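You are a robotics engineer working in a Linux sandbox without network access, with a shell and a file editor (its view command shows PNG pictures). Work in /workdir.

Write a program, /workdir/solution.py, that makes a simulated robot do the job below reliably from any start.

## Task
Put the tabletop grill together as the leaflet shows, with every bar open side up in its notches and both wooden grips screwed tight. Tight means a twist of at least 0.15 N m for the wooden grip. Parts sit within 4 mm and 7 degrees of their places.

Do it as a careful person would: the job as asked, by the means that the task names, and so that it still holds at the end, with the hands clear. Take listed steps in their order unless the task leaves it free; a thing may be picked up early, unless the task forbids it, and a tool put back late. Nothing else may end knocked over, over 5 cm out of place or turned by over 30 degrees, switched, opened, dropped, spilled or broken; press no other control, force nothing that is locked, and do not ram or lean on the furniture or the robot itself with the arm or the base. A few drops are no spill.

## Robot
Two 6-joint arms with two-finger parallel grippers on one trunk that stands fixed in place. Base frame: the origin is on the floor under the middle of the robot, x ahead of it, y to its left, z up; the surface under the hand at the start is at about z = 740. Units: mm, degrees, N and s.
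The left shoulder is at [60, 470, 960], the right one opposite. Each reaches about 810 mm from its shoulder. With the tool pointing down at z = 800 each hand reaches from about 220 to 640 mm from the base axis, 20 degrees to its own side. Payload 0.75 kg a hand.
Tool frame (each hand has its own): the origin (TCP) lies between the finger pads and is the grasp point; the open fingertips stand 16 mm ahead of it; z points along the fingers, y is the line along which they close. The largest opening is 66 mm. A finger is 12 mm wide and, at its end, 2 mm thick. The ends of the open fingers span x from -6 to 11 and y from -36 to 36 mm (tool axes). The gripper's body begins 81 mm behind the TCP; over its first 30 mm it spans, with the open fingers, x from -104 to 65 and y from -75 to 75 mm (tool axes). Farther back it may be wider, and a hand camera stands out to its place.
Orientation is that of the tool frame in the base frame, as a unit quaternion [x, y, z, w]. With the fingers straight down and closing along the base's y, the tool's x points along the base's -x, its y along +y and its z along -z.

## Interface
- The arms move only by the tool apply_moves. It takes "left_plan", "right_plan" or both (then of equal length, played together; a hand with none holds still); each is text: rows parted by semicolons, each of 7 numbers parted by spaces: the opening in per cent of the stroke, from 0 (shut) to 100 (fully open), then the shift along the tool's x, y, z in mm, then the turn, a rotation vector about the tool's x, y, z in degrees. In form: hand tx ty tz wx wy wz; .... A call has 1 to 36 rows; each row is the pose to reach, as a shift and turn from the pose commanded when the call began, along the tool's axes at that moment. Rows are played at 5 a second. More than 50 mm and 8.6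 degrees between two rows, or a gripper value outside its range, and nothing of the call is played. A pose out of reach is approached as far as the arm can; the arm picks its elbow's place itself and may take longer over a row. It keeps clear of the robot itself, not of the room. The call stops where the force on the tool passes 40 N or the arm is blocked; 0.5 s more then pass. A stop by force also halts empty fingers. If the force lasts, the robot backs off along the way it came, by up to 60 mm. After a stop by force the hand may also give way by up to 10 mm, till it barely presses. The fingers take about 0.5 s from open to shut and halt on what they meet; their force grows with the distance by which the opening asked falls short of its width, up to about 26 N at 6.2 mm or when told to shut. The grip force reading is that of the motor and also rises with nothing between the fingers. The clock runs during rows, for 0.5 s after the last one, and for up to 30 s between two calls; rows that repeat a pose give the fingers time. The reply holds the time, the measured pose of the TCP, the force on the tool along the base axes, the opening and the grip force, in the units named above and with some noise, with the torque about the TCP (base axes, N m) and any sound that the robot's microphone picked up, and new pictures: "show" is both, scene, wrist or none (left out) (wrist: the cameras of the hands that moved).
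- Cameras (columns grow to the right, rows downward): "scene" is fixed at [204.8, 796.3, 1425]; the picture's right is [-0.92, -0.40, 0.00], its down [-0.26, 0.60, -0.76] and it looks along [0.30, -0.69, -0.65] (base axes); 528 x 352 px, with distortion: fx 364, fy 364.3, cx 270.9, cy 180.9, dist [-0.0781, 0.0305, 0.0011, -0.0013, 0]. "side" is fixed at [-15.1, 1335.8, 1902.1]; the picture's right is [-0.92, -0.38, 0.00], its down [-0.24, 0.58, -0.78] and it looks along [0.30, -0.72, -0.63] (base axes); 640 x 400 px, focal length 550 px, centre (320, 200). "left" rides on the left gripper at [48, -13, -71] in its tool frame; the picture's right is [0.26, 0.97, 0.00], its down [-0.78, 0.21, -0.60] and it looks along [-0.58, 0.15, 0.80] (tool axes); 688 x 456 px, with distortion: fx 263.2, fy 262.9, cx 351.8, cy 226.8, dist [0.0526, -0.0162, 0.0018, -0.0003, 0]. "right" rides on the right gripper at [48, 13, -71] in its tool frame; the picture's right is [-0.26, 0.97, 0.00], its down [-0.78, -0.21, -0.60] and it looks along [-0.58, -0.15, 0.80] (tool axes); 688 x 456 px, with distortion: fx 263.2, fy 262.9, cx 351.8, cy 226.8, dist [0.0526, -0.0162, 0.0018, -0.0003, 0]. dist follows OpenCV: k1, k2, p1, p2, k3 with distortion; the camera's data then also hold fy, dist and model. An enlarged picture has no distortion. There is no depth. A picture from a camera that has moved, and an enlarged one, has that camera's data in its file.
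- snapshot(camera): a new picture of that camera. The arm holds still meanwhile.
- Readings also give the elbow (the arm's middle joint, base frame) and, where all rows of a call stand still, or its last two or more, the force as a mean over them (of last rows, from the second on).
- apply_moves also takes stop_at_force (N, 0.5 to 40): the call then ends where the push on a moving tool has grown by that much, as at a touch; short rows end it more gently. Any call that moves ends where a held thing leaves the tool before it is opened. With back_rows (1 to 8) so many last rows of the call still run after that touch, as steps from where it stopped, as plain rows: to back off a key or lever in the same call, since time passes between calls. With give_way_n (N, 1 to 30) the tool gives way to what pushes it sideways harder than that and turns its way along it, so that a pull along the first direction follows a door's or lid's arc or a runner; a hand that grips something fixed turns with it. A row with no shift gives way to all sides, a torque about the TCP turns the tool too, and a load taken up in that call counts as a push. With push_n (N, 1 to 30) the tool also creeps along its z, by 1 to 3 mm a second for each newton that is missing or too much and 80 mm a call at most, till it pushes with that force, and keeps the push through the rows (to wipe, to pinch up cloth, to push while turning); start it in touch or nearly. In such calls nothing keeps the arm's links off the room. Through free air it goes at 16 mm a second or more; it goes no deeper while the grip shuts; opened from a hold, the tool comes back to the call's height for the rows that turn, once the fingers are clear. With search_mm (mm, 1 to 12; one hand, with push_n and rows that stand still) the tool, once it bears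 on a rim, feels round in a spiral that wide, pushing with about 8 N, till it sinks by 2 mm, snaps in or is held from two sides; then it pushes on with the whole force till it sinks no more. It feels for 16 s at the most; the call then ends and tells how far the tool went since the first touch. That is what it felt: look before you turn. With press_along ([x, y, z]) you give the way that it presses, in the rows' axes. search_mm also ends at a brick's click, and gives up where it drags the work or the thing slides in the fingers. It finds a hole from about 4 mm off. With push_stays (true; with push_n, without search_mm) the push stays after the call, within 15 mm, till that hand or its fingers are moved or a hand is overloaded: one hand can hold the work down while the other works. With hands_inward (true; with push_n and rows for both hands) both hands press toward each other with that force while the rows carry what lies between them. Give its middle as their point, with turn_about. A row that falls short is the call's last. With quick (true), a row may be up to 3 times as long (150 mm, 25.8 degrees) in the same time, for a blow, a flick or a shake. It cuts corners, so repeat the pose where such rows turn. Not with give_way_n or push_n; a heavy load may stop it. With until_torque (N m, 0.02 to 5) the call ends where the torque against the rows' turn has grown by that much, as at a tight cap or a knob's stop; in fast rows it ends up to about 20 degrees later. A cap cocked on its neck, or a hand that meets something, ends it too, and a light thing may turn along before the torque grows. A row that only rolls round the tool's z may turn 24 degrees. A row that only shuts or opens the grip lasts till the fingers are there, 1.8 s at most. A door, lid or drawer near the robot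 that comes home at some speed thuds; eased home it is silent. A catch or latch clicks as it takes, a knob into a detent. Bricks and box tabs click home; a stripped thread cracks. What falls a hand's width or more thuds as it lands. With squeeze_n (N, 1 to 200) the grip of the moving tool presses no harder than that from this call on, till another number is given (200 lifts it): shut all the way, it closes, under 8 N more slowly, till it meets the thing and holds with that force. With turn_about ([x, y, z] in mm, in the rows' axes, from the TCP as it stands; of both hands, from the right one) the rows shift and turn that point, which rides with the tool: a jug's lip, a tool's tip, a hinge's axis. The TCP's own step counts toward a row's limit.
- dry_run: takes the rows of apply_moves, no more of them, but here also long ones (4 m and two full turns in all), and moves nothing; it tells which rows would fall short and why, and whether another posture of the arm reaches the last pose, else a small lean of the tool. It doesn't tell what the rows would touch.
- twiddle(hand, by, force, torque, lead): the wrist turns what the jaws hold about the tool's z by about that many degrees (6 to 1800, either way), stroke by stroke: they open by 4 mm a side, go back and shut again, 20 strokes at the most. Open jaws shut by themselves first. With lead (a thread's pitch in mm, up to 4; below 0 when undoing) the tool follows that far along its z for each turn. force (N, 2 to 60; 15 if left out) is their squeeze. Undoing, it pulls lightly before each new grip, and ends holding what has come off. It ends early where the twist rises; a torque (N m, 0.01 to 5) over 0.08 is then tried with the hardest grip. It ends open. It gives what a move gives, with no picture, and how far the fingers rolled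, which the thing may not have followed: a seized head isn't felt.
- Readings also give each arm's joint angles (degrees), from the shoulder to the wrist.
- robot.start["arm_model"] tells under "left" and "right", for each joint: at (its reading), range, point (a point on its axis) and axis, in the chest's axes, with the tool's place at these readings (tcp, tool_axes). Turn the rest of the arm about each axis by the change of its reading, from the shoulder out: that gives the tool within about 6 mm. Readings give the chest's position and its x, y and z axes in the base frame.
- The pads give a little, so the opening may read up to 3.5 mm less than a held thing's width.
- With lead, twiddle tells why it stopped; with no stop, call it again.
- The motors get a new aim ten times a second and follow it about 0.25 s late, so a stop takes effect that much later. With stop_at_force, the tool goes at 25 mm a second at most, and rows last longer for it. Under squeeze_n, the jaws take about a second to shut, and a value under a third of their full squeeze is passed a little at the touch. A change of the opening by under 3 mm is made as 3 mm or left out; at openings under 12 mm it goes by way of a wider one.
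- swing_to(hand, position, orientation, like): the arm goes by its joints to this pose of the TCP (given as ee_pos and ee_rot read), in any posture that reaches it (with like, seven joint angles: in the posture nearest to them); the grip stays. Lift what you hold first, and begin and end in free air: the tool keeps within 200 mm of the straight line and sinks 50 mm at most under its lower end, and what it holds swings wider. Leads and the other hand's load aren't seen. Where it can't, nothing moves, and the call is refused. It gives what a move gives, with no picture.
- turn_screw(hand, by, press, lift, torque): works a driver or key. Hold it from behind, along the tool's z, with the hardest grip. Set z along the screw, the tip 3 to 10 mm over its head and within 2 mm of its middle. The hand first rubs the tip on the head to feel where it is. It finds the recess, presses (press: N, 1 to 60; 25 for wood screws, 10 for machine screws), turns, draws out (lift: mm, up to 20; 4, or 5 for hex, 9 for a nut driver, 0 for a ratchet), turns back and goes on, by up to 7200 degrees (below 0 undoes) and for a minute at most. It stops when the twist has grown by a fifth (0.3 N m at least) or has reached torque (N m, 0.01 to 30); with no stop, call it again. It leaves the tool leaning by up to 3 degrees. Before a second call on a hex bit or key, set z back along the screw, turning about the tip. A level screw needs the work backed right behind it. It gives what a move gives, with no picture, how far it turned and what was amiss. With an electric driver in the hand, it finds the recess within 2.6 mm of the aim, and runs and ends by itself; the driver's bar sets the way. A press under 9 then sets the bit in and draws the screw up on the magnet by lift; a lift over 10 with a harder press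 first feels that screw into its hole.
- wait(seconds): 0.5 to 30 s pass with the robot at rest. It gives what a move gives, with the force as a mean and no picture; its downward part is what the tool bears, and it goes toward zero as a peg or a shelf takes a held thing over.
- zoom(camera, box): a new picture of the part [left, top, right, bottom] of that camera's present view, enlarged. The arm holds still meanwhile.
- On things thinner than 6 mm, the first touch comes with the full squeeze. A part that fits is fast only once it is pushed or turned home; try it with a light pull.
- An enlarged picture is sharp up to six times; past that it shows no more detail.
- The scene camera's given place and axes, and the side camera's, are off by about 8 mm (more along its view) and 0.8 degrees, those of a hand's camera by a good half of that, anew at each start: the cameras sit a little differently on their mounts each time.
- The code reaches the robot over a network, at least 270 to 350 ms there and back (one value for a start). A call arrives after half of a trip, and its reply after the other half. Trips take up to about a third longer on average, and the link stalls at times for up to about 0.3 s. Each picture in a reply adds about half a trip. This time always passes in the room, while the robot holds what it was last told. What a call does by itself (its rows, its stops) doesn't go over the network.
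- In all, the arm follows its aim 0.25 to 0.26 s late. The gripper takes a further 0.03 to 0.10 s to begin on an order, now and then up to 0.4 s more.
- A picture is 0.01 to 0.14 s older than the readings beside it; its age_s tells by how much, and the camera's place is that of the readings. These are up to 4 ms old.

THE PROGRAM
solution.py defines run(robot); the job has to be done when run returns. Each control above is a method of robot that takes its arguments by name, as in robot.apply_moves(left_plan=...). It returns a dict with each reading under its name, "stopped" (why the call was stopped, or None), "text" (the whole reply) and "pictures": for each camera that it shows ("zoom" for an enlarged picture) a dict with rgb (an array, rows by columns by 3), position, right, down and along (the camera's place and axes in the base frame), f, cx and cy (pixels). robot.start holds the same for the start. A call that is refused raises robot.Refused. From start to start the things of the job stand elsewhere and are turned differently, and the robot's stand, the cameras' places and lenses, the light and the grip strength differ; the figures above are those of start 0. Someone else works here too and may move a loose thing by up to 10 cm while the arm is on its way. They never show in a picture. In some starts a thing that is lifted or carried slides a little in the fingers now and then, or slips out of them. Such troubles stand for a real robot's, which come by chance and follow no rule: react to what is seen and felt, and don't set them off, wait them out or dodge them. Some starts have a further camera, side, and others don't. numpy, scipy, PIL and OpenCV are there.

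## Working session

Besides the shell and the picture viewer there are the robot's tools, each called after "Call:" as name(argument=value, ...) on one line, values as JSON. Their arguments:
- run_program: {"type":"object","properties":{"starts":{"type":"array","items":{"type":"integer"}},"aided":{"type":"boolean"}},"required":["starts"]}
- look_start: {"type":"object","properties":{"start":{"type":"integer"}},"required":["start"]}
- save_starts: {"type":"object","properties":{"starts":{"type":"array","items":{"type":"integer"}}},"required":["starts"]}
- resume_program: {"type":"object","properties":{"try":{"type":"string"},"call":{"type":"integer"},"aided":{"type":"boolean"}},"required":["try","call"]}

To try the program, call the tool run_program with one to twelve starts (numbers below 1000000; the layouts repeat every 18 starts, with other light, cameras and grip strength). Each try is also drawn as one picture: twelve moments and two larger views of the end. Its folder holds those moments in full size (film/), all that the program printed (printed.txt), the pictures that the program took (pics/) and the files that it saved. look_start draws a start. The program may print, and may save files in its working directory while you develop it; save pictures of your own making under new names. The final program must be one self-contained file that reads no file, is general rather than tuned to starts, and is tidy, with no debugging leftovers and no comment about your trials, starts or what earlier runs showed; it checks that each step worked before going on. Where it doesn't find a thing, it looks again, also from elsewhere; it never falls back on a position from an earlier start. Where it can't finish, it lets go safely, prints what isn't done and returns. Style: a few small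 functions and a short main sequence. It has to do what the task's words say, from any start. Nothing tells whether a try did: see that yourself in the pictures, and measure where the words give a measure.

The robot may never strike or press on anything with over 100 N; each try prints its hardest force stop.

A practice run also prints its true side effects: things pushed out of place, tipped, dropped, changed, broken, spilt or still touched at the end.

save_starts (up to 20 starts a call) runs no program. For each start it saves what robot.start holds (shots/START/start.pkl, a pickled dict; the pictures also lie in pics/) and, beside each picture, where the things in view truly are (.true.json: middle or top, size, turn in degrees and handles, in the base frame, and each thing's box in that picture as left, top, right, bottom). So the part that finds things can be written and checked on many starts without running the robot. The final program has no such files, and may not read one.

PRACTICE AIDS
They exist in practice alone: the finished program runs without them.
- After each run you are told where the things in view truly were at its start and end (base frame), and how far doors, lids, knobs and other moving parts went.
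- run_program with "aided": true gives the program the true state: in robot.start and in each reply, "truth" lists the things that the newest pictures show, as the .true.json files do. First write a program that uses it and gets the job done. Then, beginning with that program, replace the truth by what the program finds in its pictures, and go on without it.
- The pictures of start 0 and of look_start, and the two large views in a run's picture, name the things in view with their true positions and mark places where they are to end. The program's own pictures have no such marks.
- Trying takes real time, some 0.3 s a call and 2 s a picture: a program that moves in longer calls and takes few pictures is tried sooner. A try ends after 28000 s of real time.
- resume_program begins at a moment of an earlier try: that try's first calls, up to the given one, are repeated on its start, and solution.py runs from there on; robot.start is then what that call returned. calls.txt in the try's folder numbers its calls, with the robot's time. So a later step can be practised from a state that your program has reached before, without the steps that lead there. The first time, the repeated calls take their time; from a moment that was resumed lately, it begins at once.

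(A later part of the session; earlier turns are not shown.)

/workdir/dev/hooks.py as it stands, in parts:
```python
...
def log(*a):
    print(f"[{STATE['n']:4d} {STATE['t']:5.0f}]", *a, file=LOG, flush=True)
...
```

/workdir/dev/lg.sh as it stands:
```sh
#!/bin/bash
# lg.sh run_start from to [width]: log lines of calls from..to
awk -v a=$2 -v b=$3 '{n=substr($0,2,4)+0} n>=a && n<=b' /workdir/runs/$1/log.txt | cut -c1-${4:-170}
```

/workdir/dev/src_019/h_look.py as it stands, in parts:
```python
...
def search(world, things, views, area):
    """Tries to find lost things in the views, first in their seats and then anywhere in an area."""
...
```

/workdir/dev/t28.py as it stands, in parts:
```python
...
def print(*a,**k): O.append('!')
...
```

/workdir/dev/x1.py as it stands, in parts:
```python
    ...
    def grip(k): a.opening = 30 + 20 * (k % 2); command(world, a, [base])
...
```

```bash
cd /workdir; dev/lg.sh 020_start51 1290 1303 170 | head -30; echo ...; dev/lg.sh 020_start51 1352 1378 150| grep -v "  move" | head -34; echo ...;  dev/lg.sh 020_start51 1620 1700 170 | grep -v "  move"| head -70
```

```text
[1291  3211]   see 1291 left f275 firebox0:49/0.90/0.2 rack2:121/0.93/0.9 bar8:321/0.93/0.7 bar10:333/0.75/0.7 bar11:322/0.86/0.1 bar12:257/0.84/0.3 bar13:246/0.74/0.1
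[1292  3214]     move left 5 err [-0.11 -1.9   0.34] 0.36 dq [ 0.13 -0.08  0.02  0.22 -0.19 -0.11] F [2.2, -0.9, 3.2] w 10.6
[1293  3215]     nudge left moved [-1.2   3.61 -0.9 ] err [-1.39  1.87 -0.51] max 2.5 elbow 71 F [-1.7, 0.7, 1.5]
[1294  3216]     nudge left moved [ 1.78 -0.96 -1.43] err [ 0.27  0.26 -1.93] max 0.6 elbow 71 F [-1.6, 1.4, 2.7]
[1295  3218]     nudge left moved [-3.28 -0.55 -6.47] err [ 1.36 -0.47  1.02] max 1.5 elbow 72 F [3.4, -1.4, 2.1]
[1296  3218]     nudge left moved [ -6.4    1.19 -10.51] err [-1.44  0.11 -1.17] max 1.5 elbow 74 F [4.7, -1.4, 2.5]
[1297  3220]     nudge left moved [ 0.4  0.4 -2.1] err [1.63 0.13 2.63] max 1.7 elbow 74 F [2.2, -1.0, 4.2]
[1298  3221]     nudge left moved [-2.01 -0.8  -3.11] err [-0.44 -0.72 -0.45] max 0.9 elbow 75 F [2.4, -0.9, 4.7]
[1301  3225]     move left 6 err [0.29 0.18 1.86] 0.42 dq [-0.04 -0.4   0.29  0.01 -0.22 -0.27] F [-1.7, -0.4, -6.8] w 11.7
[1302  3227]     move left 3 err [-0.34  0.14  0.26] 0.54 dq [ 0.17 -0.02 -0.01 -0.4   0.11 -0.12] F [-16.1, 6.9, 0.9] w 66.1
[1302  3227] TROUBLE the fingers shut to 3.8 mm on the bar
[1302  3227] FIND bar8 (np.float64(441.1654555312998), np.float64(278.3138291380931))
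[1303  3230]     move left 7 err [-1.11 -1.29  0.17] 0.33 dq [ 0.26 -0.19  0.2  -0.19 -0.05 -0.03] F [16.4, -0.8, 0.9] w 66.1
...
[1354  3317]   see 1354 right f802 firebox0:312/0.83/0.4 pan3:169/0.92/0.1 cup4:41/0.90/0.1 bearer6:119/0.91/0.1 bearer7:83/0.81/0.0 bar8:418/0.76/0.4
[1354  3317]     held bar8 [ 0.3  -0.55  0.03 -0.7   0.35 -0.49] c=[435.9 -37.2 862.5] yaw=-12.4 tilt=0.1 seat4 [-0.07  0.06  0.19 -1.49 -1.41 15.72] 
[1354  3317] insert bar8 c=[435.9 -37.2 862.5] yaw=-12.4 tilt=0.1 seat4 [-0.07  0.06  0.19 -1.49 -1.41 15.72]
[1355  3319]     nudge left moved [ 1.    1.28 -3.81] err [-0.79  0.17 -3.81] max 0.9 elbow 44 F [3.7, -8.2, 2.9]
[1356  3320]     nudge left moved [-0.52  2.08 -0.31] err [-0.75  2.84 -3.55] max 3.1 elbow 45 F [3.8, -5.7, 1.0]
[1357  3322]     nudge left moved [ 1.12 -1.68  1.91] err [-0.09  0.71 -2.11] max 0.7 elbow 44 F [-6.4, 10.5, -2.9]
[1358  3323]     nudge left moved [ 0.31 -1.87  4.21] err [-0.02 -1.51  1.9 ] max 1.5 elbow 43 F [-9.0, 12.8, -4.0]
[1359  3324]     nudge left moved [ 1.29  2.07 -5.61] err [ 1.64  0.9  -0.74] max 2.0 elbow 44 F [7.1, -10.7, 2.3]
[1360  3325]     nudge left moved [-1.9  -1.21 -1.69] err [-0.44 -0.51  2.63] max 0.7 elbow 45 F [6.4, -7.9, 2.5]
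[1361  3326]     nudge left moved [ 0.3  -0.71 -2.3 ] err [-0.28 -1.41  2.08] max 1.5 elbow 45 F [4.2, -8.2, 1.7]
[1362  3327]     nudge left moved [ 0.9   3.09 -1.22] err [0.87 2.15 1.76] max 2.4 elbow 45 F [-3.3, 6.6, 0.4]
[1363  3328]     nudge left moved [ 0.5  -3.69  1.82] err [ 0.62 -3.45  1.99] max 3.9 elbow 45 F [-10.0, 15.7, -1.3]
[1364  3329]     nudge left moved [-1.99  3.91  2.37] err [-0.11  1.17  1.9 ] max 1.2 elbow 44 F [-10.5, 19.4, -3.0]
[1365  3330]     nudge left moved [-0.21 -1.61 -1.29] err [ 0.56  0.81 -1.13] max 1.3 elbow 44 F [2.6, -4.5, 3.9]
[1366  3331]     nudge left moved [-0.3  -1.3  -0.49] err [-0.54  0.51 -0.47] max 0.8 elbow 45 F [-1.5, 1.9, 2.6]
[1367  3332]     nudge left moved [ 1.2  -0.69  0.1 ] err [-0.91 -0.25  0.03] max 1.0 elbow 44 F [-11.4, 16.3, -2.4]
[1368  3334]     nudge left moved [3.   0.33 2.59] err [ 1.42 -1.17  2.67] max 1.8 elbow 43 F [-12.5, 20.0, -1.7]
[1369  3335]     nudge left moved [-1.08  4.16 -2.  ] err [-0.44  1.04 -1.97] max 1.3 elbow 46 F [14.1, -22.3, -0.7]
[1370  3336]     nudge left moved [-1.3  -0.6   0.71] err [ 0.12 -0.51  0.79] max 0.5 elbow 46 F [9.7, -14.8, -2.8]
[1371  3337]     nudge left moved [-2.4  -0.31 -0.39] err [-0.33 -0.5  -0.47] max 0.7 elbow 47 F [13.9, -21.4, -2.0]
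[1372  3338]     nudge left moved [-1.  -0.6  0.3] err [-0.1  0.4  0.2] max 0.5 elbow 47 F [13.0, -21.0, -2.5]
[1373  3339]     nudge left moved [ 0.58 -2.86  3.1 ] err [ 0.55 -0.37  3.18] max 0.7 elbow 44 F [-11.5, 19.4, -1.6]
[1374  3340]     nudge left moved [-0.32 -1.69 -1.51] err [-1.1  -0.38 -1.55] max 1.3 elbow 43 F [-12.4, 20.1, -2.0]
[1375  3341]     nudge left moved [ 2.3  -0.28  0.89] err [-0.87 -0.39  0.85] max 1.2 elbow 42 F [-12.7, 20.4, -1.8]
[1376  3342]     nudge left moved [4.61 0.21 0.  ] err [ 2.02 -1.29  0.1 ] max 2.6 elbow 42 F [-8.6, 10.7, 0.0]
[1377  3343]     nudge left moved [-0.69  5.56 -2.41] err [ 0.71  2.65 -2.4 ] max 2.8 elbow 44 F [13.4, -22.3, -1.5]
[1377  3343] inserted 10.8 bar8 [ 0.36 -0.07  0.08  3.05  3.4  10.77]
[1377  3343] TROUBLE the bar does not go in
[1377  3343] route bar8 3.9 left [ -0. -15.  -0.  31.  -0.  -8.] goal
[1377  3343] lower bar8
...
[1620  3827]     nudge right moved [-0.1  0.   0. ] err [ 1.78 -0.17  0.  ] max 1.8 elbow 95 F [3.6, 1.4, 9.5]
[1621  3828]     nudge right moved [-2.17 -3.64 -3.19] err [-0.27 -3.49 -3.19] max 3.6 elbow 95 F [-2.2, -3.6, 3.2]
[1622  3829]     nudge right moved [-0.29  0.62 -3.5 ] err [-0.41 -2.64 -0.31] max 2.8 elbow 95 F [3.8, -1.6, 4.2]
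[1623  3830]     nudge right moved [ 0.23  1.2  -1.07] err [ 0.12 -0.97  2.43] max 1.1 elbow 96 F [5.1, -2.1, 17.9]
[1623  3830] inserted 4.9 grip16 [-0.02  0.03 -0.25 -1.24  1.13  4.91]
[1624  3834]   roll right -36->148 tcp [ 0.43 -1.24 54.35] w 26.3 T -0.03 F [-0.7, -5.0, 9.0]
[1626  3840]   roll right 147->-160 tcp [ 0.43 -2.28 51.84] w 34.2 T 0.01 F [-3.8, -3.5, -0.3]
[1627  3841]     nudge right moved [ 3.55 -0.46  4.35] err [ 1.31 -0.33  1.19] max 1.6 elbow 95 F [-7.7, -7.6, 1.6]
[1629  3848]   roll right -159->147 tcp [-2.07 -1.05 56.24] w 26.1 T -0.01 F [-3.1, -0.2, 0.5]
[1631  3853]   roll right 148->-159 tcp [-2.37 -0.09 56.83] w 34.0 T -0.04 F [-1.2, -2.0, -0.5]
[1632  3854]     nudge right moved [ 0.2  -1.4  -0.52] err [0.65 0.99 1.31] max 1.4 elbow 95 F [-3.3, -2.5, 2.7]
[1634  3862]   roll right -160->147 tcp [-1.25 -1.08 55.42] w 26.3 T 0.0 F [0.7, 0.8, 1.2]
[1636  3866]   roll right 148->-159 tcp [-1.45 -1.13 55.82] w 34.2 T -0.03 F [-0.2, 0.1, 0.0]
[1637  3868]     nudge right moved [ 0.68 -1.61 -0.04] err [-0.14 -0.03  0.77] max 0.5 elbow 95 F [-3.1, -4.2, -1.1]
[1639  3876]   roll right -160->147 tcp [-0.43 -1.14 55.38] w 26.3 T 0.0 F [1.2, 1.1, 0.3]
[1641  3882]   roll right 147->-160 tcp [-0.57 -0.45 56.28] w 34.2 T -0.01 F [1.9, 1.4, -0.7]
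[1643  3889]   roll right -160->147 tcp [-0.96 -1.05 55.79] w 26.3 T -0.01 F [-4.3, -4.4, -1.6]
[1645  3895]   roll right 147->-159 tcp [-1.06 -0.56 56.49] w 34.2 T -0.02 F [1.4, 2.1, -0.5]
[1647  3900] STOPPED apply_moves stopped in row 10 (right hand): the held thing left the tool; the commanded pose is now the measured one
[1647  3900]   text apply_moves ['stopped in row 10 (right hand): the held thing left the tool; the commanded pose is now the measured one']
[1647  3900]   roll right -160->-24 tcp [11.23  4.2  56.86] w 0.0 T -0.06 F [3.2, 2.4, 1.8]
[1648  3900]   roll right -24->-21 tcp [11.25  4.1  56.86] w 0.0 T 0.05 F [-2.2, -2.5, 0.6]
[1649  3902]   roll right -21->-17 tcp [11.37  4.02 56.86] w 0.0 T 0.07 F [-2.3, -2.8, -0.6]
[1650  3903]   roll right -17->-13 tcp [11.47  4.04 56.85] w 0.0 T 0.07 F [-5.4, -3.6, -0.4]
[1651  3904]   roll right -13->-9 tcp [11.47  4.04 56.95] w 0.0 T 0.07 F [-3.1, -2.8, -0.9]
[1653  3907]   roll right -9->-159 tcp [12.16 16.39 59.47] w 33.5 T -0.35 F [16.1, 4.5, 1.2]
[1654  3908]     nudge right moved [-0.25  0.59 -0.15] err [ 13.4  -15.14   4.35] max 20.2 elbow 95 F [23.9, -2.6, 8.7]
[1655  3910]     nudge right moved [-1.08  0.71 -0.37] err [ 12.25 -14.33   3.98] max 19.1 elbow 95 F [22.3, -19.5, 19.6]
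[1656  3911] STOPPED apply_moves stopped in row 1 (right hand): the force on the tool passed its limit at 40 N (the readings are from after the stop); the commanded pose 
[1656  3911]   text apply_moves ['stops so far: 1, the hardest at 40 N', 'stopped in row 1 (right hand): the force on the tool passed its limit at 40 N (the readings are 
[1656  3911] TROUBLE stopped in row 1 (right hand): the force on the tool passed its limit at 40 N (the readings are from after the stop); the commanded pose is now the m
[1657  3912]   text apply_moves ['stops so far: 1, the hardest at 40 N']
[1658  3915]   text apply_moves ['stops so far: 1, the hardest at 40 N']
[1659  3916]   text apply_moves ['stops so far: 1, the hardest at 40 N']
[1659  3916] FIND grip15 (np.float64(240.70513069485477), np.float64(-4.679920771097581))
[1660  3918]   text swing_to ['stops so far: 1, the hardest at 40 N']
[1661  3920]   text apply_moves ['stops so far: 1, the hardest at 40 N']
[1662  3922]   text wait ['stops so far: 1, the hardest at 40 N']
[1663  3922]   see 1663 right f498 firebox0!:445/0.34/5.4 board1:60/0.92/0.7 pan3!:70/0.10/0.1 cup4:86/0.51/0.2 bearer7!:179/0.29/0.6 bar8!:150/0.36/0.4 bar9!:157/0.16/0.
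[1663  3922]   hunt grip15 4 lost
[1663  3922]   hunt grip15 3 lost
[1664  3927]   text apply_moves ['stops so far: 1, the hardest at 40 N']
[1665  3929]   text wait ['stops so far: 1, the hardest at 40 N']
[1666  3929]   see 1666 right f496 firebox0!:268/0.25/1.0 rack2:100/0.73/0.9 cup4:75/0.40/0.2 bearer7!:97/0.22/0.2 bar8!:178/0.29/0.5 bar9!:112/0.33/0.1 bar10!:151/0.45/0
[1666  3929]   hunt grip15 4 lost
[1666  3929]   hunt grip15 3 lost
[1667  3934]   text apply_moves ['stops so far: 1, the hardest at 40 N']
[1668  3936]   text wait ['stops so far: 1, the hardest at 40 N']
[1669  3936]   see 1669 right f418 firebox0!:606/0.33/2.3 board1:49/1.00/0.8 pan3!:160/0.44/0.7 cup4:82/0.41/0.3 bearer6!:56/0.27/0.3 bearer7!:93/0.37/0.1 bar8:296/0.65/0
[1669  3936]   hunt grip15 3 lost
[1669  3936]   hunt grip15 3 c=[ 372.5 -172.9  833.7] yaw=15.2 tilt=2.7 seat1 [  0.08  -2.68  -2.23 -17.83  -0.01  49.61]
[1669  3936] VERIFY grip15 [ 373.66 -172.5   808.74] 1.0
[1670  3942]   text apply_moves ['stops so far: 1, the hardest at 40 N']
[1671  3943]   text wait ['stops so far: 1, the hardest at 40 N']
[1672  3943]   see 1672 right f574 firebox0!:313/0.36/3.2 bearer7!:38/0.20/0.4 bar9!:27/0.04/0.1 grip16:95/0.75/1.0
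[1672  3943]   hunt grip15 8 lost
[1672  3943] verified False lost
[1673  3950]   text apply_moves ['stops so far: 1, the hardest at 40 N']
[1674  3955]   text apply_moves ['stops so far: 1, the hardest at 40 N']
[1675  3956]   text apply_moves ['stops so far: 1, the hardest at 40 N']
[1676  3957]   text wait ['stops so far: 1, the hardest at 40 N']
[1677  3957]   see 1677 right f456 firebox0!:447/0.35/5.1 board1:245/0.62/1.8 cup4:124/0.30/0.2 gutter5:101/0.61/0.0 bearer6!:42/0.42/0.1 bearer7!:65/0.14/0.0 bar8!:128/0
[1677  3957]   hunt grip15 3 lost
[1677  3957]   hunt grip15 2 lost
[1678  3964]   text apply_moves ['stops so far: 1, the hardest at 40 N']
[1679  3966]   text wait ['stops so far: 1, the hardest at 40 N']
[1680  3966]   see 1680 left f377 firebox0!:701/0.44/4.9 rack2:144/1.00/0.8 pan3!:109/0.30/0.2 cup4:120/0.30/0.0 bearer6!:130/0.30/0.4 bearer7!:113/0.38/0.3 bar8:428/0.62
[1680  3966]   hunt grip15 3 lost
[1680  3966]   hunt grip15 3 lost
[1681  3973]   text apply_moves ['stops so far: 1, the hardest at 40 N']
```

```bash
cd /workdir; dev/lg.sh 020_start43 312 343 150 | grep -v "  move"| head -40; echo ...; dev/lg.sh 020_start43 715 790 170 | grep -v "  move" | head -50
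```

```text
[ 315   811]   see 315 right f275 firebox0:159/0.91/0.5 rack2:151/0.62/0.2 pan3:243/0.89/0.2 gutter5:129/0.91/2.6 bar8:470/0.84/0.4 bar9:394/0.94/0.5 
[ 315   811]     held gutter5 [ 0.17  1.55 -0.17 -0.35  0.05 -0.97] c=[362.5 170.7 848.7] yaw=-150.6 tilt=1.0 seat0 [ 0.34  0.97  0.21  1.87  0.16 22.
[ 318   817]   see 318 left f664 firebox0:661/0.84/0.7 pan3:144/0.76/0.2 cup4:124/0.83/0.2 gutter5:256/0.75/2.1 grip16:58/0.94/0.2
[ 318   817]     held gutter5 [ 0.32  0.34 -0.2  -0.56 -0.05  0.36] c=[362.3 170.7 844.1] yaw=-150.5 tilt=0.6 seat0 [ 0.43 -0.41  0.39  2.26  0.15 17.
[ 318   817] insert gutter5 c=[362.3 170.7 844.1] yaw=-150.5 tilt=0.6 seat0 [ 0.43 -0.41  0.39  2.26  0.15 17.53]
[ 319   820]     nudge right moved [2.72 3.36 5.4 ] err [0.99 2.26 5.82] max 2.6 elbow 33 F [-6.1, -18.8, 0.3]
[ 320   821]     nudge right moved [-1.09 -0.9  -1.66] err [-0.24  1.3   3.85] max 1.4 elbow 33 F [0.3, 2.0, 2.4]
[ 321   822]     nudge right moved [  0.06  -4.74 -14.09] err [ -0.09  -3.79 -10.22] max 4.0 elbow 35 F [4.1, 14.7, 4.6]
[ 322   824]     nudge right moved [ 0.11  4.   18.11] err [0.05 0.17 7.93] max 0.9 elbow 32 F [-6.4, -23.8, 0.6]
[ 323   825]     nudge right moved [ -0.62  -0.84 -11.2 ] err [-0.74 -0.33 -6.88] max 1.1 elbow 33 F [1.7, 10.5, -3.6]
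[ 324   826]     nudge right moved [ 0.74 -0.22 -4.81] err [ 0.05 -0.52 -0.19] max 0.6 elbow 35 F [7.8, 26.7, -3.5]
[ 325   828]     nudge right moved [1.95 2.   2.22] err [2.21 1.32 7.09] max 2.8 elbow 34 F [-6.2, -22.8, 1.0]
[ 326   829]     nudge right moved [-2.27 -0.06 -1.86] err [-1.08  0.16 -2.32] max 1.4 elbow 33 F [-5.5, -21.4, 0.2]
[ 327   830]     nudge right moved [1.87 0.53 0.04] err [0.99 0.58 3.12] max 1.2 elbow 32 F [-6.2, -20.2, 1.0]
[ 328   832]     nudge right moved [-3.1  -0.48 -1.28] err [-0.68 -0.21 -1.55] max 1.0 elbow 32 F [-3.5, -11.7, 0.7]
[ 329   833]     nudge right moved [-1.51 -3.54 -3.2 ] err [-1.51 -2.19 -3.23] max 3.1 elbow 35 F [7.1, 27.3, -2.3]
[ 330   834]     nudge right moved [2.2  4.63 1.09] err [0.79 2.75 5.85] max 2.9 elbow 35 F [-5.2, -17.7, 1.4]
[ 331   836]     nudge right moved [ 0.23 -2.48 -1.28] err [ 0.51  1.23 -0.93] max 1.5 elbow 34 F [2.2, 8.5, 1.2]
[ 332   837]     nudge right moved [ 0.09 -1.03 -1.11] err [-1.28  0.3  -1.86] max 1.6 elbow 35 F [6.7, 24.3, -7.3]
[ 333   838]     nudge right moved [ 0.07 -0.27  0.34] err [-2.01 -1.31  0.23] max 2.4 elbow 36 F [5.5, 18.6, -5.3]
[ 334   840]     nudge right moved [4.2  2.32 4.11] err [ 1.61 -1.1   4.47] max 2.6 elbow 33 F [-7.5, -22.8, 0.7]
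[ 335   841]     nudge right moved [-0.09  1.22  0.16] err [ 3.34 -1.09  0.17] max 4.2 elbow 30 F [-6.3, -22.9, 1.4]
[ 336   842]     nudge right moved [-4.29 -1.15 -1.4 ] err [ 0.92 -1.38 -1.5 ] max 2.1 elbow 33 F [7.1, 25.5, -1.6]
[ 337   844]     nudge right moved [-3.42  0.72  0.02] err [-1.17  0.87  0.03] max 1.6 elbow 34 F [7.2, 24.8, -1.4]
[ 338   845]     nudge right moved [-0.58 -2.33 -0.27] err [-1.76  0.54 -0.32] max 2.0 elbow 36 F [6.5, 25.9, -1.7]
[ 339   846]     nudge right moved [ 0.05 -0.34 -0.04] err [-3.05  1.8  -0.07] max 3.6 elbow 37 F [5.6, 26.6, -0.7]
[ 340   847]     nudge right moved [ 2.39 -1.26 -0.11] err [-2.69  1.05 -0.05] max 3.5 elbow 37 F [5.6, 25.6, -1.9]
[ 341   848]     nudge right moved [ 6.19 -0.2   0.56] err [ 1.82 -0.64  0.56] max 2.3 elbow 34 F [-7.7, -22.9, 1.1]
[ 342   850]     nudge right moved [ 0.4   1.91 -0.24] err [ 1.51 -0.59 -0.23] max 1.9 elbow 33 F [-7.3, -22.7, 1.3]
[ 342   850] inserted 7.2 gutter5 [ 0.11 -0.05 -0.21 -3.65  2.71  7.21]
[ 342   850] TROUBLE the grease gutter does not go in
[ 342   850] route gutter5 4.3 right [ -0.  40.   0. -20. -10.  -7.] goal
[ 342   850] lower gutter5
...
[ 717  1567]   see 717 left f275 firebox0:124/0.81/0.3 rack2:57/0.79/0.7 bearer7:27/0.52/0.0 grip15:62/0.76/1.4
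[ 717  1567]     held grip15 [ 0.12 -0.63  0.   -0.54  0.1  -1.12] c=[542.1 192.9 800.2] yaw=14.4 tilt=0.3 seat0 [-0.15  0.24  0.24 -2.59  0.91 16.13] sd [0.68 1.81 0.76 
[ 720  1575]   see 720 right f929 firebox0:99/0.88/0.4 bearer7:47/0.72/0.1 bar9!:215/0.38/0.2 bar11!:231/0.35/0.2 bar14:119/0.66/0.1
[ 720  1575]     held grip15 [ 0.12 -0.63  0.   -0.54  0.1  -1.12] c=[541.4 194.1 797.6] yaw=14.4 tilt=0.5 seat0 [ 0.07  0.47  0.22 -3.09  2.4  13.56] sd [0.68 1.81 0.76 
[ 723  1581]   see 723 right f866 firebox0:85/0.90/0.3 bearer7:43/0.81/0.3 bar9:170/0.58/0.1 bar11!:193/0.54/0.2 bar14:56/0.75/0.1
[ 723  1581]     held grip15 [ 0.12 -0.63  0.   -0.54  0.1  -1.12] c=[540.8 194.7 796.1] yaw=14.4 tilt=0.6 seat0 [ 0.18  0.58  0.24 -3.55  3.11 12.06] sd [ 1.21 10.16  1.
[ 726  1592]   see 726 right f962 firebox0:184/0.79/0.5 rack2:75/0.95/0.5 bearer6:31/0.90/0.2 bearer7:45/0.71/0.2 bar9:71/0.70/0.1 bar11:382/0.64/0.2 grip15:45/0.84/0.7
[ 726  1592]     held grip15 [ 0.04 -0.28 -0.03 -0.94  0.07 -1.73] c=[541.1 194.9 796.3] yaw=14.5 tilt=1.0 seat0 [ 0.29  0.95  0.29 -3.33  3.34 12.27] sd [1.55 1.01 1.6  
[ 726  1592] insert grip15 c=[541.1 194.9 796.3] yaw=14.5 tilt=1.0 seat0 [ 0.29  0.95  0.29 -3.33  3.34 12.27]
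[ 727  1595]     nudge left moved [ 3.22 -1.04 -0.29] err [ 0.35  1.73 -0.27] max 1.8 elbow 56 F [7.0, -2.4, 7.0]
[ 728  1596]     nudge left moved [ 0.4  -1.92 -0.02] err [ 0.73 -0.91 -0.3 ] max 1.2 elbow 56 F [4.4, -2.2, 3.1]
[ 729  1598]     nudge left moved [-1.79 -0.2   4.1 ] err [-1.02 -0.93  3.81] max 1.5 elbow 56 F [19.8, -12.6, -3.8]
[ 730  1599]     nudge left moved [3.29 1.01 0.47] err [2.62 0.08 4.29] max 2.6 elbow 55 F [-17.2, 9.6, 0.8]
[ 731  1600]     nudge left moved [-0.8  -1.21 -4.46] err [ 1.29 -1.1   0.03] max 1.7 elbow 55 F [-15.9, 11.4, 0.9]
[ 732  1602]     nudge left moved [-1.19  1.2  -4.29] err [0.03 0.33 0.21] max 0.4 elbow 56 F [4.1, -2.7, 4.4]
[ 733  1603]     nudge left moved [-0.2 -0.2 -3.5] err [-0.27  0.08  1.  ] max 0.3 elbow 56 F [-1.5, 2.2, 7.3]
[ 734  1604]     nudge left moved [ 0.2 -0.1 -0.2] err [-0.04 -0.03  4.3 ] max 0.1 elbow 56 F [1.7, 1.2, 14.3]
[ 735  1606]     nudge left moved [ 0.1  0.  -0.1] err [ 0.1  -0.05  1.86] max 0.1 elbow 56 F [-0.7, 3.2, 16.0]
[ 735  1606] inserted 4.0 grip15 [ 0.01 -0.03  0.04  0.08 -0.07  4.  ]
[ 736  1610]   roll left -42->147 tcp [-0.9   0.35 53.74] w 26.2 T 0.04 F [2.4, 1.1, 13.6]
[ 738  1614] STOPPED apply_moves stopped in row 9 (left hand): the arm was blocked (hand on something outside); the commanded pose is now the measured one
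[ 738  1614]   text apply_moves ['stops so far: 1', 'stopped in row 9 (left hand): the arm was blocked (hand on something outside); the commanded pose is now the measured
[ 738  1614]   roll left 148->28 tcp [ -3.98 -11.52  44.74] w 34.1 T -0.21 F [-4.2, 3.0, 0.4]
[ 739  1615]   text apply_moves ['stops so far: 1']
[ 739  1615]     nudge left moved [ 0.84 -2.    1.44] err [-1.65 10.3  -8.82] max 11.6 elbow 56 F [-7.9, 11.9, -9.0]
[ 740  1617]   text apply_moves ['stops so far: 1']
[ 740  1617]     nudge left moved [ 1.12 -3.6   0.75] err [-0.44  6.46 -8.07] max 7.7 elbow 56 F [1.4, 12.8, -9.5]
[ 741  1618] STOPPED apply_moves stopped in row 1 (left hand): the arm was blocked (hand on something outside); the commanded pose is now the measured one
[ 741  1618]   text apply_moves ['stops so far: 2', 'stopped in row 1 (left hand): the arm was blocked (hand on something outside); the commanded pose is now the measured
[ 741  1618] TROUBLE stopped in row 1 (left hand): the arm was blocked (hand on something outside); the commanded pose is now the measured one
[ 742  1620]   text apply_moves ['stops so far: 2']
[ 743  1622]   text apply_moves ['stops so far: 2']
[ 744  1625]   text apply_moves ['stops so far: 2']
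[ 744  1625] route grip15 1.3 left [  0.  -0.   0.   4.   0. -37.] goal
[ 744  1625] route grip16 1.9 left [  0.  -0.   0.   4.   0. -37.] goal
[ 745  1626]   text swing_to ['stops so far: 2']
[ 746  1629]   text apply_moves ['stops so far: 2']
[ 747  1631]   text wait ['stops so far: 2']
[ 748  1631]   see 748 left f275 firebox0:136/0.81/2.3 rack2:58/0.83/0.1 bearer6:35/0.85/0.2 bar11!:146/0.53/0.4 grip15:84/0.80/1.3
[ 749  1635]   text apply_moves ['stops so far: 2']
[ 750  1636]   text apply_moves ['stops so far: 2']
[ 750  1636]     nudge left moved [1.99 1.53 2.  ] err [1.54 0.62 0.94] max 1.8 elbow 51 F [-18.0, 10.6, -0.3]
[ 751  1637]   text apply_moves ['stops so far: 2']
[ 751  1637]     nudge left moved [-5.2   0.05 -5.71] err [-4.02  0.67 -4.76] max 4.1 elbow 52 F [6.0, -4.0, 2.7]
[ 752  1639]   text apply_moves ['stops so far: 2']
[ 752  1639]     nudge left moved [ 5.9  -0.34  5.41] err [2.29 0.38 0.64] max 2.3 elbow 51 F [-15.3, 9.0, -0.6]
[ 753  1640]   text apply_moves ['stops so far: 2']
[ 753  1640]     nudge left moved [-3.49 -1.23 -0.85] err [-1.46 -0.92 -0.21] max 1.8 elbow 51 F [5.3, -2.0, 1.8]
[ 754  1642]   text apply_moves ['stops so far: 2']
[ 754  1642]     nudge left moved [ 1.78  3.6  -7.73] err [ 0.59  2.66 -1.15] max 2.8 elbow 52 F [7.2, -4.0, 2.4]
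```

```bash
cd /workdir; cat dev/mont.py; ls runs/020_start43 | head -100 | tr '\n' ' '; echo; ls runs/020_start43/film; python3 dev/mont.py 2 1 runs/020_start43/v0717.jpg runs/020_start43/v0726.jpg runs/020_start51/v1669.jpg runs/020_start51/v1680.jpg
```

```text
import sys
from PIL import Image
a=sys.argv[1:]; cols=int(a[0]); sc=float(a[1]); rot=False
if a[2]=='r': rot=True; a=a[1:]
ims=[Image.open(f).convert('RGB') for f in a[2:]]
W=int(max(i.size[0] for i in ims)*sc); H=int(max(i.size[1] for i in ims)*sc)
m=Image.new('RGB',(W*cols,H*((len(ims)+cols-1)//cols)))
for k,i in enumerate(ims):
    if rot: i=i.rotate(180)
    m.paste(i.resize((int(i.size[0]*sc),int(i.size[1]*sc)),Image.LANCZOS),((k%cols)*W,(k//cols)*H))
m.save('/workdir/pics/m.png')
calls.txt drags.pkl film film.png log.txt moves.pkl pics printed.txt solution.py v0026.jpg v0029.jpg v0032.jpg v0035.jpg v0038.jpg v0041.jpg v0045.jpg v0062.jpg v0065.jpg v0079.jpg v0082.jpg v0095.jpg v0098.jpg v0110.jpg v0113.jpg v0125.jpg v0127.jpg v0130.jpg v0142.jpg v0145.jpg v0154.jpg v0156.jpg v0161.jpg v0171.jpg v0175.jpg v0189.jpg v0199.jpg v0204.jpg v0216.jpg v0218.jpg v0223.jpg v0232.jpg v0235.jpg v0246.jpg v0248.jpg v0251.jpg v0254.jpg v0259.jpg v0274.jpg v0277.jpg v0293.jpg v0295.jpg v0298.jpg v0301.jpg v0304.jpg v0315.jpg v0318.jpg v0345.jpg v0348.jpg v0365.jpg v0367.jpg v0370.jpg v0373.jpg v0377.jpg v0389.jpg v0392.jpg v0415.jpg v0417.jpg v0421.jpg v0433.jpg v0436.jpg v0454.jpg v0456.jpg v0459.jpg v0462.jpg v0465.jpg v0477.jpg v0480.jpg v0495.jpg v0497.jpg v0500.jpg v0509.jpg v0512.jpg v0527.jpg v0529.jpg v0532.jpg v0541.jpg v0544.jpg v0559.jpg v0561.jpg v0564.jpg v0572.jpg v0575.jpg v0590.jpg v0592.jpg v0595.jpg v0606.jpg v0609.jpg v0625.jpg v0627.jpg v0630.jpg 
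00_0s.png
01_36s.png
02_108s.png
03_201s.png
04_301s.png
05_456s.png
06_635s.png
07_872s.png
08_1139s.png
09_1404s.png
10_1644s.png
11_1894s.png
```

View /workdir/pics/m.png

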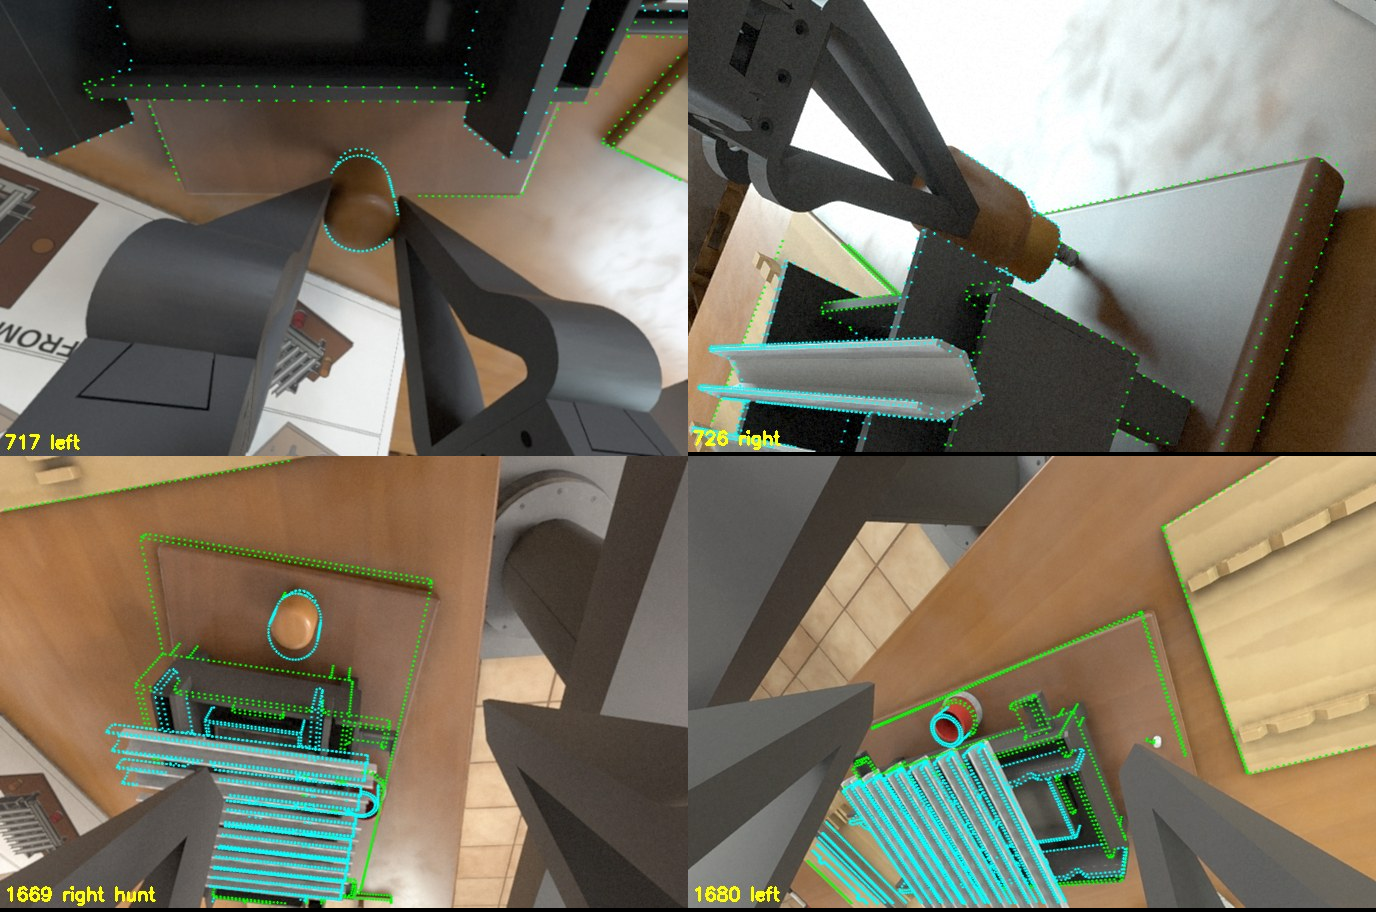

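```bash
cd /workdir; cat > dev/t40.py <<'E'
import re,glob,numpy as np
np.set_printoptions(precision=1,suppress=True,linewidth=200)
for f in sorted(glob.glob('/workdir/runs/0[12][08]_start*/log.txt')):
    cur=[];seat=None
    for l in open(f):
        m=re.search(r'insert grip.*seat(\d)',l)
        if m: seat=int(m[1])
        m=re.search(r'roll (\w+) (\S+)->(\S+) tcp \[(.*?)\] w (\S+) T (\S+)',l)
        if m:
            p=np.array(m[4].split(),float); w=float(m[5])
            if w>30: cur.append(f"b({-p[0]*(1 if seat else -1):.0f},{p[1]:.0f},{p[2]:.0f})")
            elif abs(float(m[2])-float(m[3]))>8: cur.append(f"f{p[2]:.0f}")
            else: cur.append(f"{float(m[6]):.2f}"[1:])
        if 'SCREWED' in l or ('TROUBLE' in l and cur): print(f.split('/')[-2][4:],*cur,l.split()[-1]); cur=[]
E
python3 dev/t40.py
```

```text
start19 f56 b(-1,-2,55) f58 b(-0,1,59) f52 b(-0,-1,52) f52 b(-1,-0,52) f52 b(-1,-1,52) f52 .25 .26 .38 .44 True
start19 f57 b(-2,0,54) f54 b(-0,2,54) f54 b(1,2,55) f58 b(1,2,58) f55 .23 .29 .29 .52 True
start27 b(-53,-48,204) b(-53,-48,204) moved
start30 f53 b(-1,0,51) f50 b(-2,2,53) f54 b(1,0,56) f55 b(-1,2,59) f53 b(0,-0,54) f54 .28 .30 .31 .31 True
start30 f58 b(-3,-1,57) f54 b(1,-1,53) f54 b(-0,-4,54) f54 b(0,-0,54) f53 b(0,-2,52) f53 b(1,-1,53) f52 .26 .31 .41 .19 True
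start39 f55 b(1,-0,53) f52 b(-0,0,51) f51 b(-1,-0,50) f51 b(-2,-0,50) f56 .24 .30 .32 .32 True
start40 f54 b(2,1,53) f57 b(-0,-1,57) f57 b(0,-0,57) f57 b(1,-1,57) f55 b(-0,-1,55) f55 .25 .23 .25 .30 True
start40 f57 b(3,-0,52) f50 b(2,-1,50) f53 b(2,1,52) f54 b(2,-0,52) f56 b(1,-1,53) f57 .30 .27 .19 .25 True
start41 f53 b(-1,-3,49) f58 b(0,0,58) f58 b(1,0,58) f57 b(1,2,58) f54 b(1,1,55) f54 .24 .37 .43 .35 True
start41 f56 b(3,1,58) f56 b(2,1,57) f56 b(2,0,57) f53 b(-1,-1,54) f53 b(0,-2,54) f57 .35 .31 .11 .17 True
start42 f49 .13 .11 .05 .06 b(-4,-3,49) f54 b(-2,4,53) f56 b(-0,-2,56) f52 b(0,-3,51) f54 b(-1,-0,54) f54 b(-1,-1,52) f60 .26 .32 .32 .33 True
start43 f54 b(-4,-12,45) one
start43 f59 b(-1,2,61) f57 b(1,1,58) f59 b(0,3,61) f55 b(1,1,56) f56 .29 .32 .35 .31 True
start43 f57 b(1,0,54) f54 b(-1,1,55) f54 b(1,3,55) f54 b(-1,0,55) f55 b(-1,1,56) f56 .27 .25 .31 .32 True
start46 f55 b(-0,-0,52) f51 b(-0,0,52) f51 b(-0,1,52) f51 b(0,0,52) f52 b(1,0,52) f51 .06 .15 .17 .17 b(-3,4,51) 0.25 .29 .42 .31 .19 True
start46 f58 b(-0,-5,54) f57 b(-1,0,57) f57 b(-1,-2,56) f54 b(-1,-1,53) f55 b(-1,0,54) f54 b(0,-2,54) f55 .26 .28 .31 .24 True
start49 f57 b(-1,1,54) f53 b(-1,0,54) f53 b(-1,0,53) f53 b(-1,-0,53) f53 b(-1,-0,53) f54 .26 .35 .31 .32 True
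start49 f55 b(-3,-3,54) f59 b(0,-0,60) f55 b(2,1,55) f55 b(2,1,55) f55 b(1,1,55) f55 .24 .34 .40 .26 True
start51 f54 b(-0,-2,52) f56 b(2,-0,57) f55 b(1,-1,56) f55 b(1,-0,56) f56 b(1,-1,56) f57 .05 .07 .07 .07 b(-12,16,59) one
```

```bash
cd /workdir; dev/lg.sh 020_start46 208 226 190 | head -34; echo ...; dev/lg.sh 020_start40 245 275 170 | head -50; grep -h "picked w" runs/020*/log.txt runs/018*/log.txt | awk '{print $5 " " $6}' | awk '{v=($1=="w")?$2:$1; if (v<3.2) printf "%s ", v}'
```

```text
[ 210   562]   see 208 right f275 firebox0:762/0.75/0.4 board1:43/0.82/0.2 pan3:167/0.82/0.5 gutter5:329/0.76/0.3 bearer6:222/0.83/0.4 bearer7:140/0.64/0.4
[ 210   562]   see 210 left f766 board1:123/0.97/0.1 pan3:369/0.79/0.2 gutter5:123/0.93/0.4 bearer6:75/0.91/0.3 bearer7:38/0.48/0.1
[ 210   562]   hunt grip16 2 c=[ 415.2 -249.1  773.6] yaw=103.0 tilt=0.2
[ 210   562] relocated grip16 c=[ 415.2 -249.1  773.6] yaw=103.0 tilt=0.2
[ 210   562] PUT grip16 c=[ 415.2 -249.1  773.6] yaw=103.0 tilt=0.2
[ 210   562] route grip16 0.6 right [  0.  -0.   0.   4.   0. -37.] goal
[ 210   562] route cup4 2.1 right [  0. -24.   0.  -2.   0. -20.] goal
[ 210   562] route pan3 5.6 right [  0.  32.   0.   0.   0. -20.] goal
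[ 210   562] pick pan3 c=[ 493.4 -322.2  767.3] yaw=3.5 tilt=0.0
[ 212   572]     move right 8 err [ 0.14 -1.4   0.77] 0.41 dq [-0.02 -0.47  0.71 -0.42 -0.38 -0.08] F [-20.8, -5.7, 0.5] w 65.9
[ 214   573]   see 214 right f275 board1:90/1.00/0.6 pan3:361/0.93/0.5 cup4:154/0.93/0.3 gutter5:158/0.91/0.1 bearer6:55/0.90/0.2
[ 215   577]     move right 2 err [ 0.33 -0.55  0.51] 0.45 dq [ 0.07 -0.3   0.4  -0.41 -0.3  -0.01] F [-20.7, -5.9, 0.4] w 65.9
[ 217   578]   see 217 right f275 board1:88/1.00/0.2 pan3:359/0.88/0.2 cup4:154/0.92/0.2 gutter5:164/0.89/0.1 bearer6:55/0.93/0.1
[ 218   581]     move right 2 err [ 0.84 -0.    0.3 ] 0.50 dq [ 0.08  0.33 -0.78 -0.27  0.34  0.37] F [-22.0, -5.7, 0.5] w 65.9
[ 220   583]   see 220 right f275 board1:89/1.00/0.2 pan3:359/0.89/0.6 cup4:154/0.93/0.6 gutter5:158/0.84/0.3 bearer6:55/0.93/0.2
[ 221   586]     move right 2 err [ 0.76  0.27 -0.69] 0.47 dq [ 0.03  0.28 -0.48 -0.07  0.06  0.46] F [9.3, 1.9, -4.4] w 65.9
[ 223   587]   see 223 right f275 board1:89/1.00/0.2 pan3:361/0.90/0.3 cup4:154/0.92/0.2 gutter5:159/0.86/0.2 bearer6:55/0.93/0.1
[ 223   587] TROUBLE the hand does not get over the coal pan
[ 223   587] route pan3 6.9 right [  0.  24.   0.  -8.   0. -20.] goal
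[ 223   587] pick pan3 c=[ 493.2 -322.3  767.6] yaw=3.4 tilt=0.2
[ 224   591]     move right 2 err [-0.46 -0.76  2.11] 0.38 dq [-0.07 -0.65  0.83 -0.01 -0.36  0.25] F [26.0, 6.7, -1.5] w 65.9
[ 226   593]   see 226 right f275 board1:112/1.00/0.2 pan3:304/0.91/0.3 cup4:154/0.84/0.2 gutter5:176/0.90/0.1 bearer6:56/0.96/0.1 bearer7:28/0.86/0.1
...
[ 245   619]     move left 4 err [-0.78  1.28 -2.15] 0.50 dq [ 0.08 -0.08  0.39 -0.14  0.08  0.47] F [0.2, -2.6, -5.6] w 65.8
[ 247   620]   see 247 left f621 firebox0:946/0.75/0.5 pan3:404/0.92/0.2 cup4:88/0.90/0.2 bearer6:28/0.96/0.1 grip15:83/0.94/0.1
[ 248   627]     move right 7 err [-0.32 -1.28 -0.73] 0.08 dq [-0.07 -0.25  0.54 -0.07 -0.19 -0.23] F [-10.0, -6.3, -2.4] w 66.0
[ 250   628]   see 250 right f464 firebox0:689/0.87/0.5 board1:48/0.96/0.4 rack2:121/0.63/0.5 pan3:409/0.93/0.1 cup4:124/0.93/0.4 bearer6:46/0.93/0.5 bar10:304/0.93/1.6 b
[ 250   628] route gutter5 1.0 right [  0.  -0.   0.   0. -10.  -6.] goal
[ 250   628] pick gutter5 c=[ 396.8 -281.3  756.7] yaw=179.9 tilt=0.2
[ 251   637]     move right 8 err [ 0.95  0.85 -0.73] 0.12 dq [ 0.06  0.22 -0.18 -0.04 -0.14  0.15] F [10.1, 5.8, -3.8] w 66.0
[ 253   639]   see 253 right f275 firebox0:47/0.98/0.4 board1:84/0.95/0.4 gutter5:274/0.93/0.6 bearer6:69/0.94/0.5 bearer7:122/0.90/0.3 grip16:60/0.81/0.2
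[ 254   642]     move right 6 err [-0.18 -0.37 -0.11] 0.20 dq [ 0.03 -0.05  0.13 -0.2  -0.13  0.03] F [-2.0, -1.2, 3.5] w 12.0
[ 255   644]     nudge right moved [-0.99  0.2  -4.08] err [-1.24 -0.18  0.03] max 1.3 elbow 113 F [-1.9, -0.5, 4.7]
[ 256   646]     nudge right moved [ 0.91  0.35 -3.61] err [-0.27  0.2   0.12] max 0.4 elbow 113 F [0.0, 0.6, 4.4]
[ 257   648]     nudge right moved [ 0.3  -0.82 -3.3 ] err [ 0.02 -0.63 -0.55] max 0.7 elbow 113 F [-0.7, 0.5, 4.4]
[ 260   653]     move right 6 err [0.65 0.34 1.58] 0.10 dq [-0.02 -0.15 -0.16  0.05  0.25 -0.12] F [-0.6, 0.4, -7.7] w 11.0
[ 261   655]     move right 3 err [0.44 0.05 1.56] 0.34 dq [-0.02 -0.28  0.08 -0.02 -0.11  0.15] F [-0.1, 0.5, -7.4] w 65.5
[ 261   655] TROUBLE the fingers shut to 0.0 mm on the grease gutter
[ 261   655] FIND gutter5 (np.float64(396.9043921906675), np.float64(-281.53555906974356))
[ 262   658]     move right 6 err [ 0.99 -1.97  2.5 ] 0.46 dq [-0.31 -0.42  0.06 -0.02 -0.09 -0.41] F [-0.1, -0.2, -6.5] w 65.5
[ 264   660]   see 264 right f441 firebox0:218/0.81/1.6 board1:211/1.00/1.1 bearer6:247/0.81/0.3 bearer7:259/0.83/0.2 grip16:94/0.94/0.1
[ 264   660]   hunt gutter5 1 lost
[ 264   660]   hunt gutter5 3 c=[ 352.5 -340.8  756.2] yaw=179.8 tilt=0.2
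[ 264   660] VERIFY gutter5 [ 352.52 -340.83  747.93] 1.0
[ 265   667]     move right 8 err [-0.11 -0.44  0.97] 0.31 dq [-0.07 -0.29  0.25 -0.04 -0.21  0.09] F [-20.3, 3.6, -1.4] w 65.5
[ 267   669]   see 267 right f473 board1:220/0.97/1.8 bearer6:113/0.97/0.5 bearer7:208/0.97/0.2 grip16:56/0.91/0.1
[ 267   669]   hunt gutter5 8 c=[ 351.4 -339.8  755.8] yaw=-0.3 tilt=0.3
[ 267   669] verified True c=[ 351.4 -339.8  755.8] yaw=-0.3 tilt=0.3
[ 267   669] route gutter5 1.3 right [ 0.  8.  0.  0. 10. -6.] goal
[ 267   669] pick gutter5 c=[ 351.4 -339.8  755.8] yaw=-0.3 tilt=0.3
[ 268   682]     move right 7 err [ 0.48 -0.25  0.66] 0.21 dq [ 0.01  0.04 -0.23 -0.18  0.31  0.17] F [10.2, 4.2, -3.8] w 65.5
[ 270   683]   see 270 right f275 board1:100/1.00/0.6 gutter5:341/0.92/1.2 bearer6:63/0.95/0.2 bearer7:61/0.95/0.1 grip16:96/0.96/0.3
[ 271   687]     move right 6 err [ 0.69 -0.07  0.52] 0.27 dq [-0.19  0.05 -0.23  0.28  0.3  -0.41] F [2.4, 0.1, 4.3] w 11.5
[ 272   689]     nudge right moved [-2.6   0.2  -6.51] err [-1.04  0.15 -0.22] max 1.1 elbow 119 F [3.1, 0.6, 4.0]
[ 273   690]     nudge right moved [-0.4  -0.25 -5.39] err [-0.69 -0.1  -0.56] max 0.7 elbow 119 F [0.9, 0.8, 4.8]
[ 274   691]     nudge right moved [ 0.22  0.08 -2.99] err [0.08 0.08 0.06] max 0.1 elbow 119 F [1.3, 1.4, 3.8]
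[ 275   693] picked w 1.2 [ 0.    0.1   0.   -0.12  0.   -0.35]
[ 275   693] lower gutter5
1.2 1.1 1.6 1.0 1.0 1.1 2.2 1.0 1.0 1.0 
```

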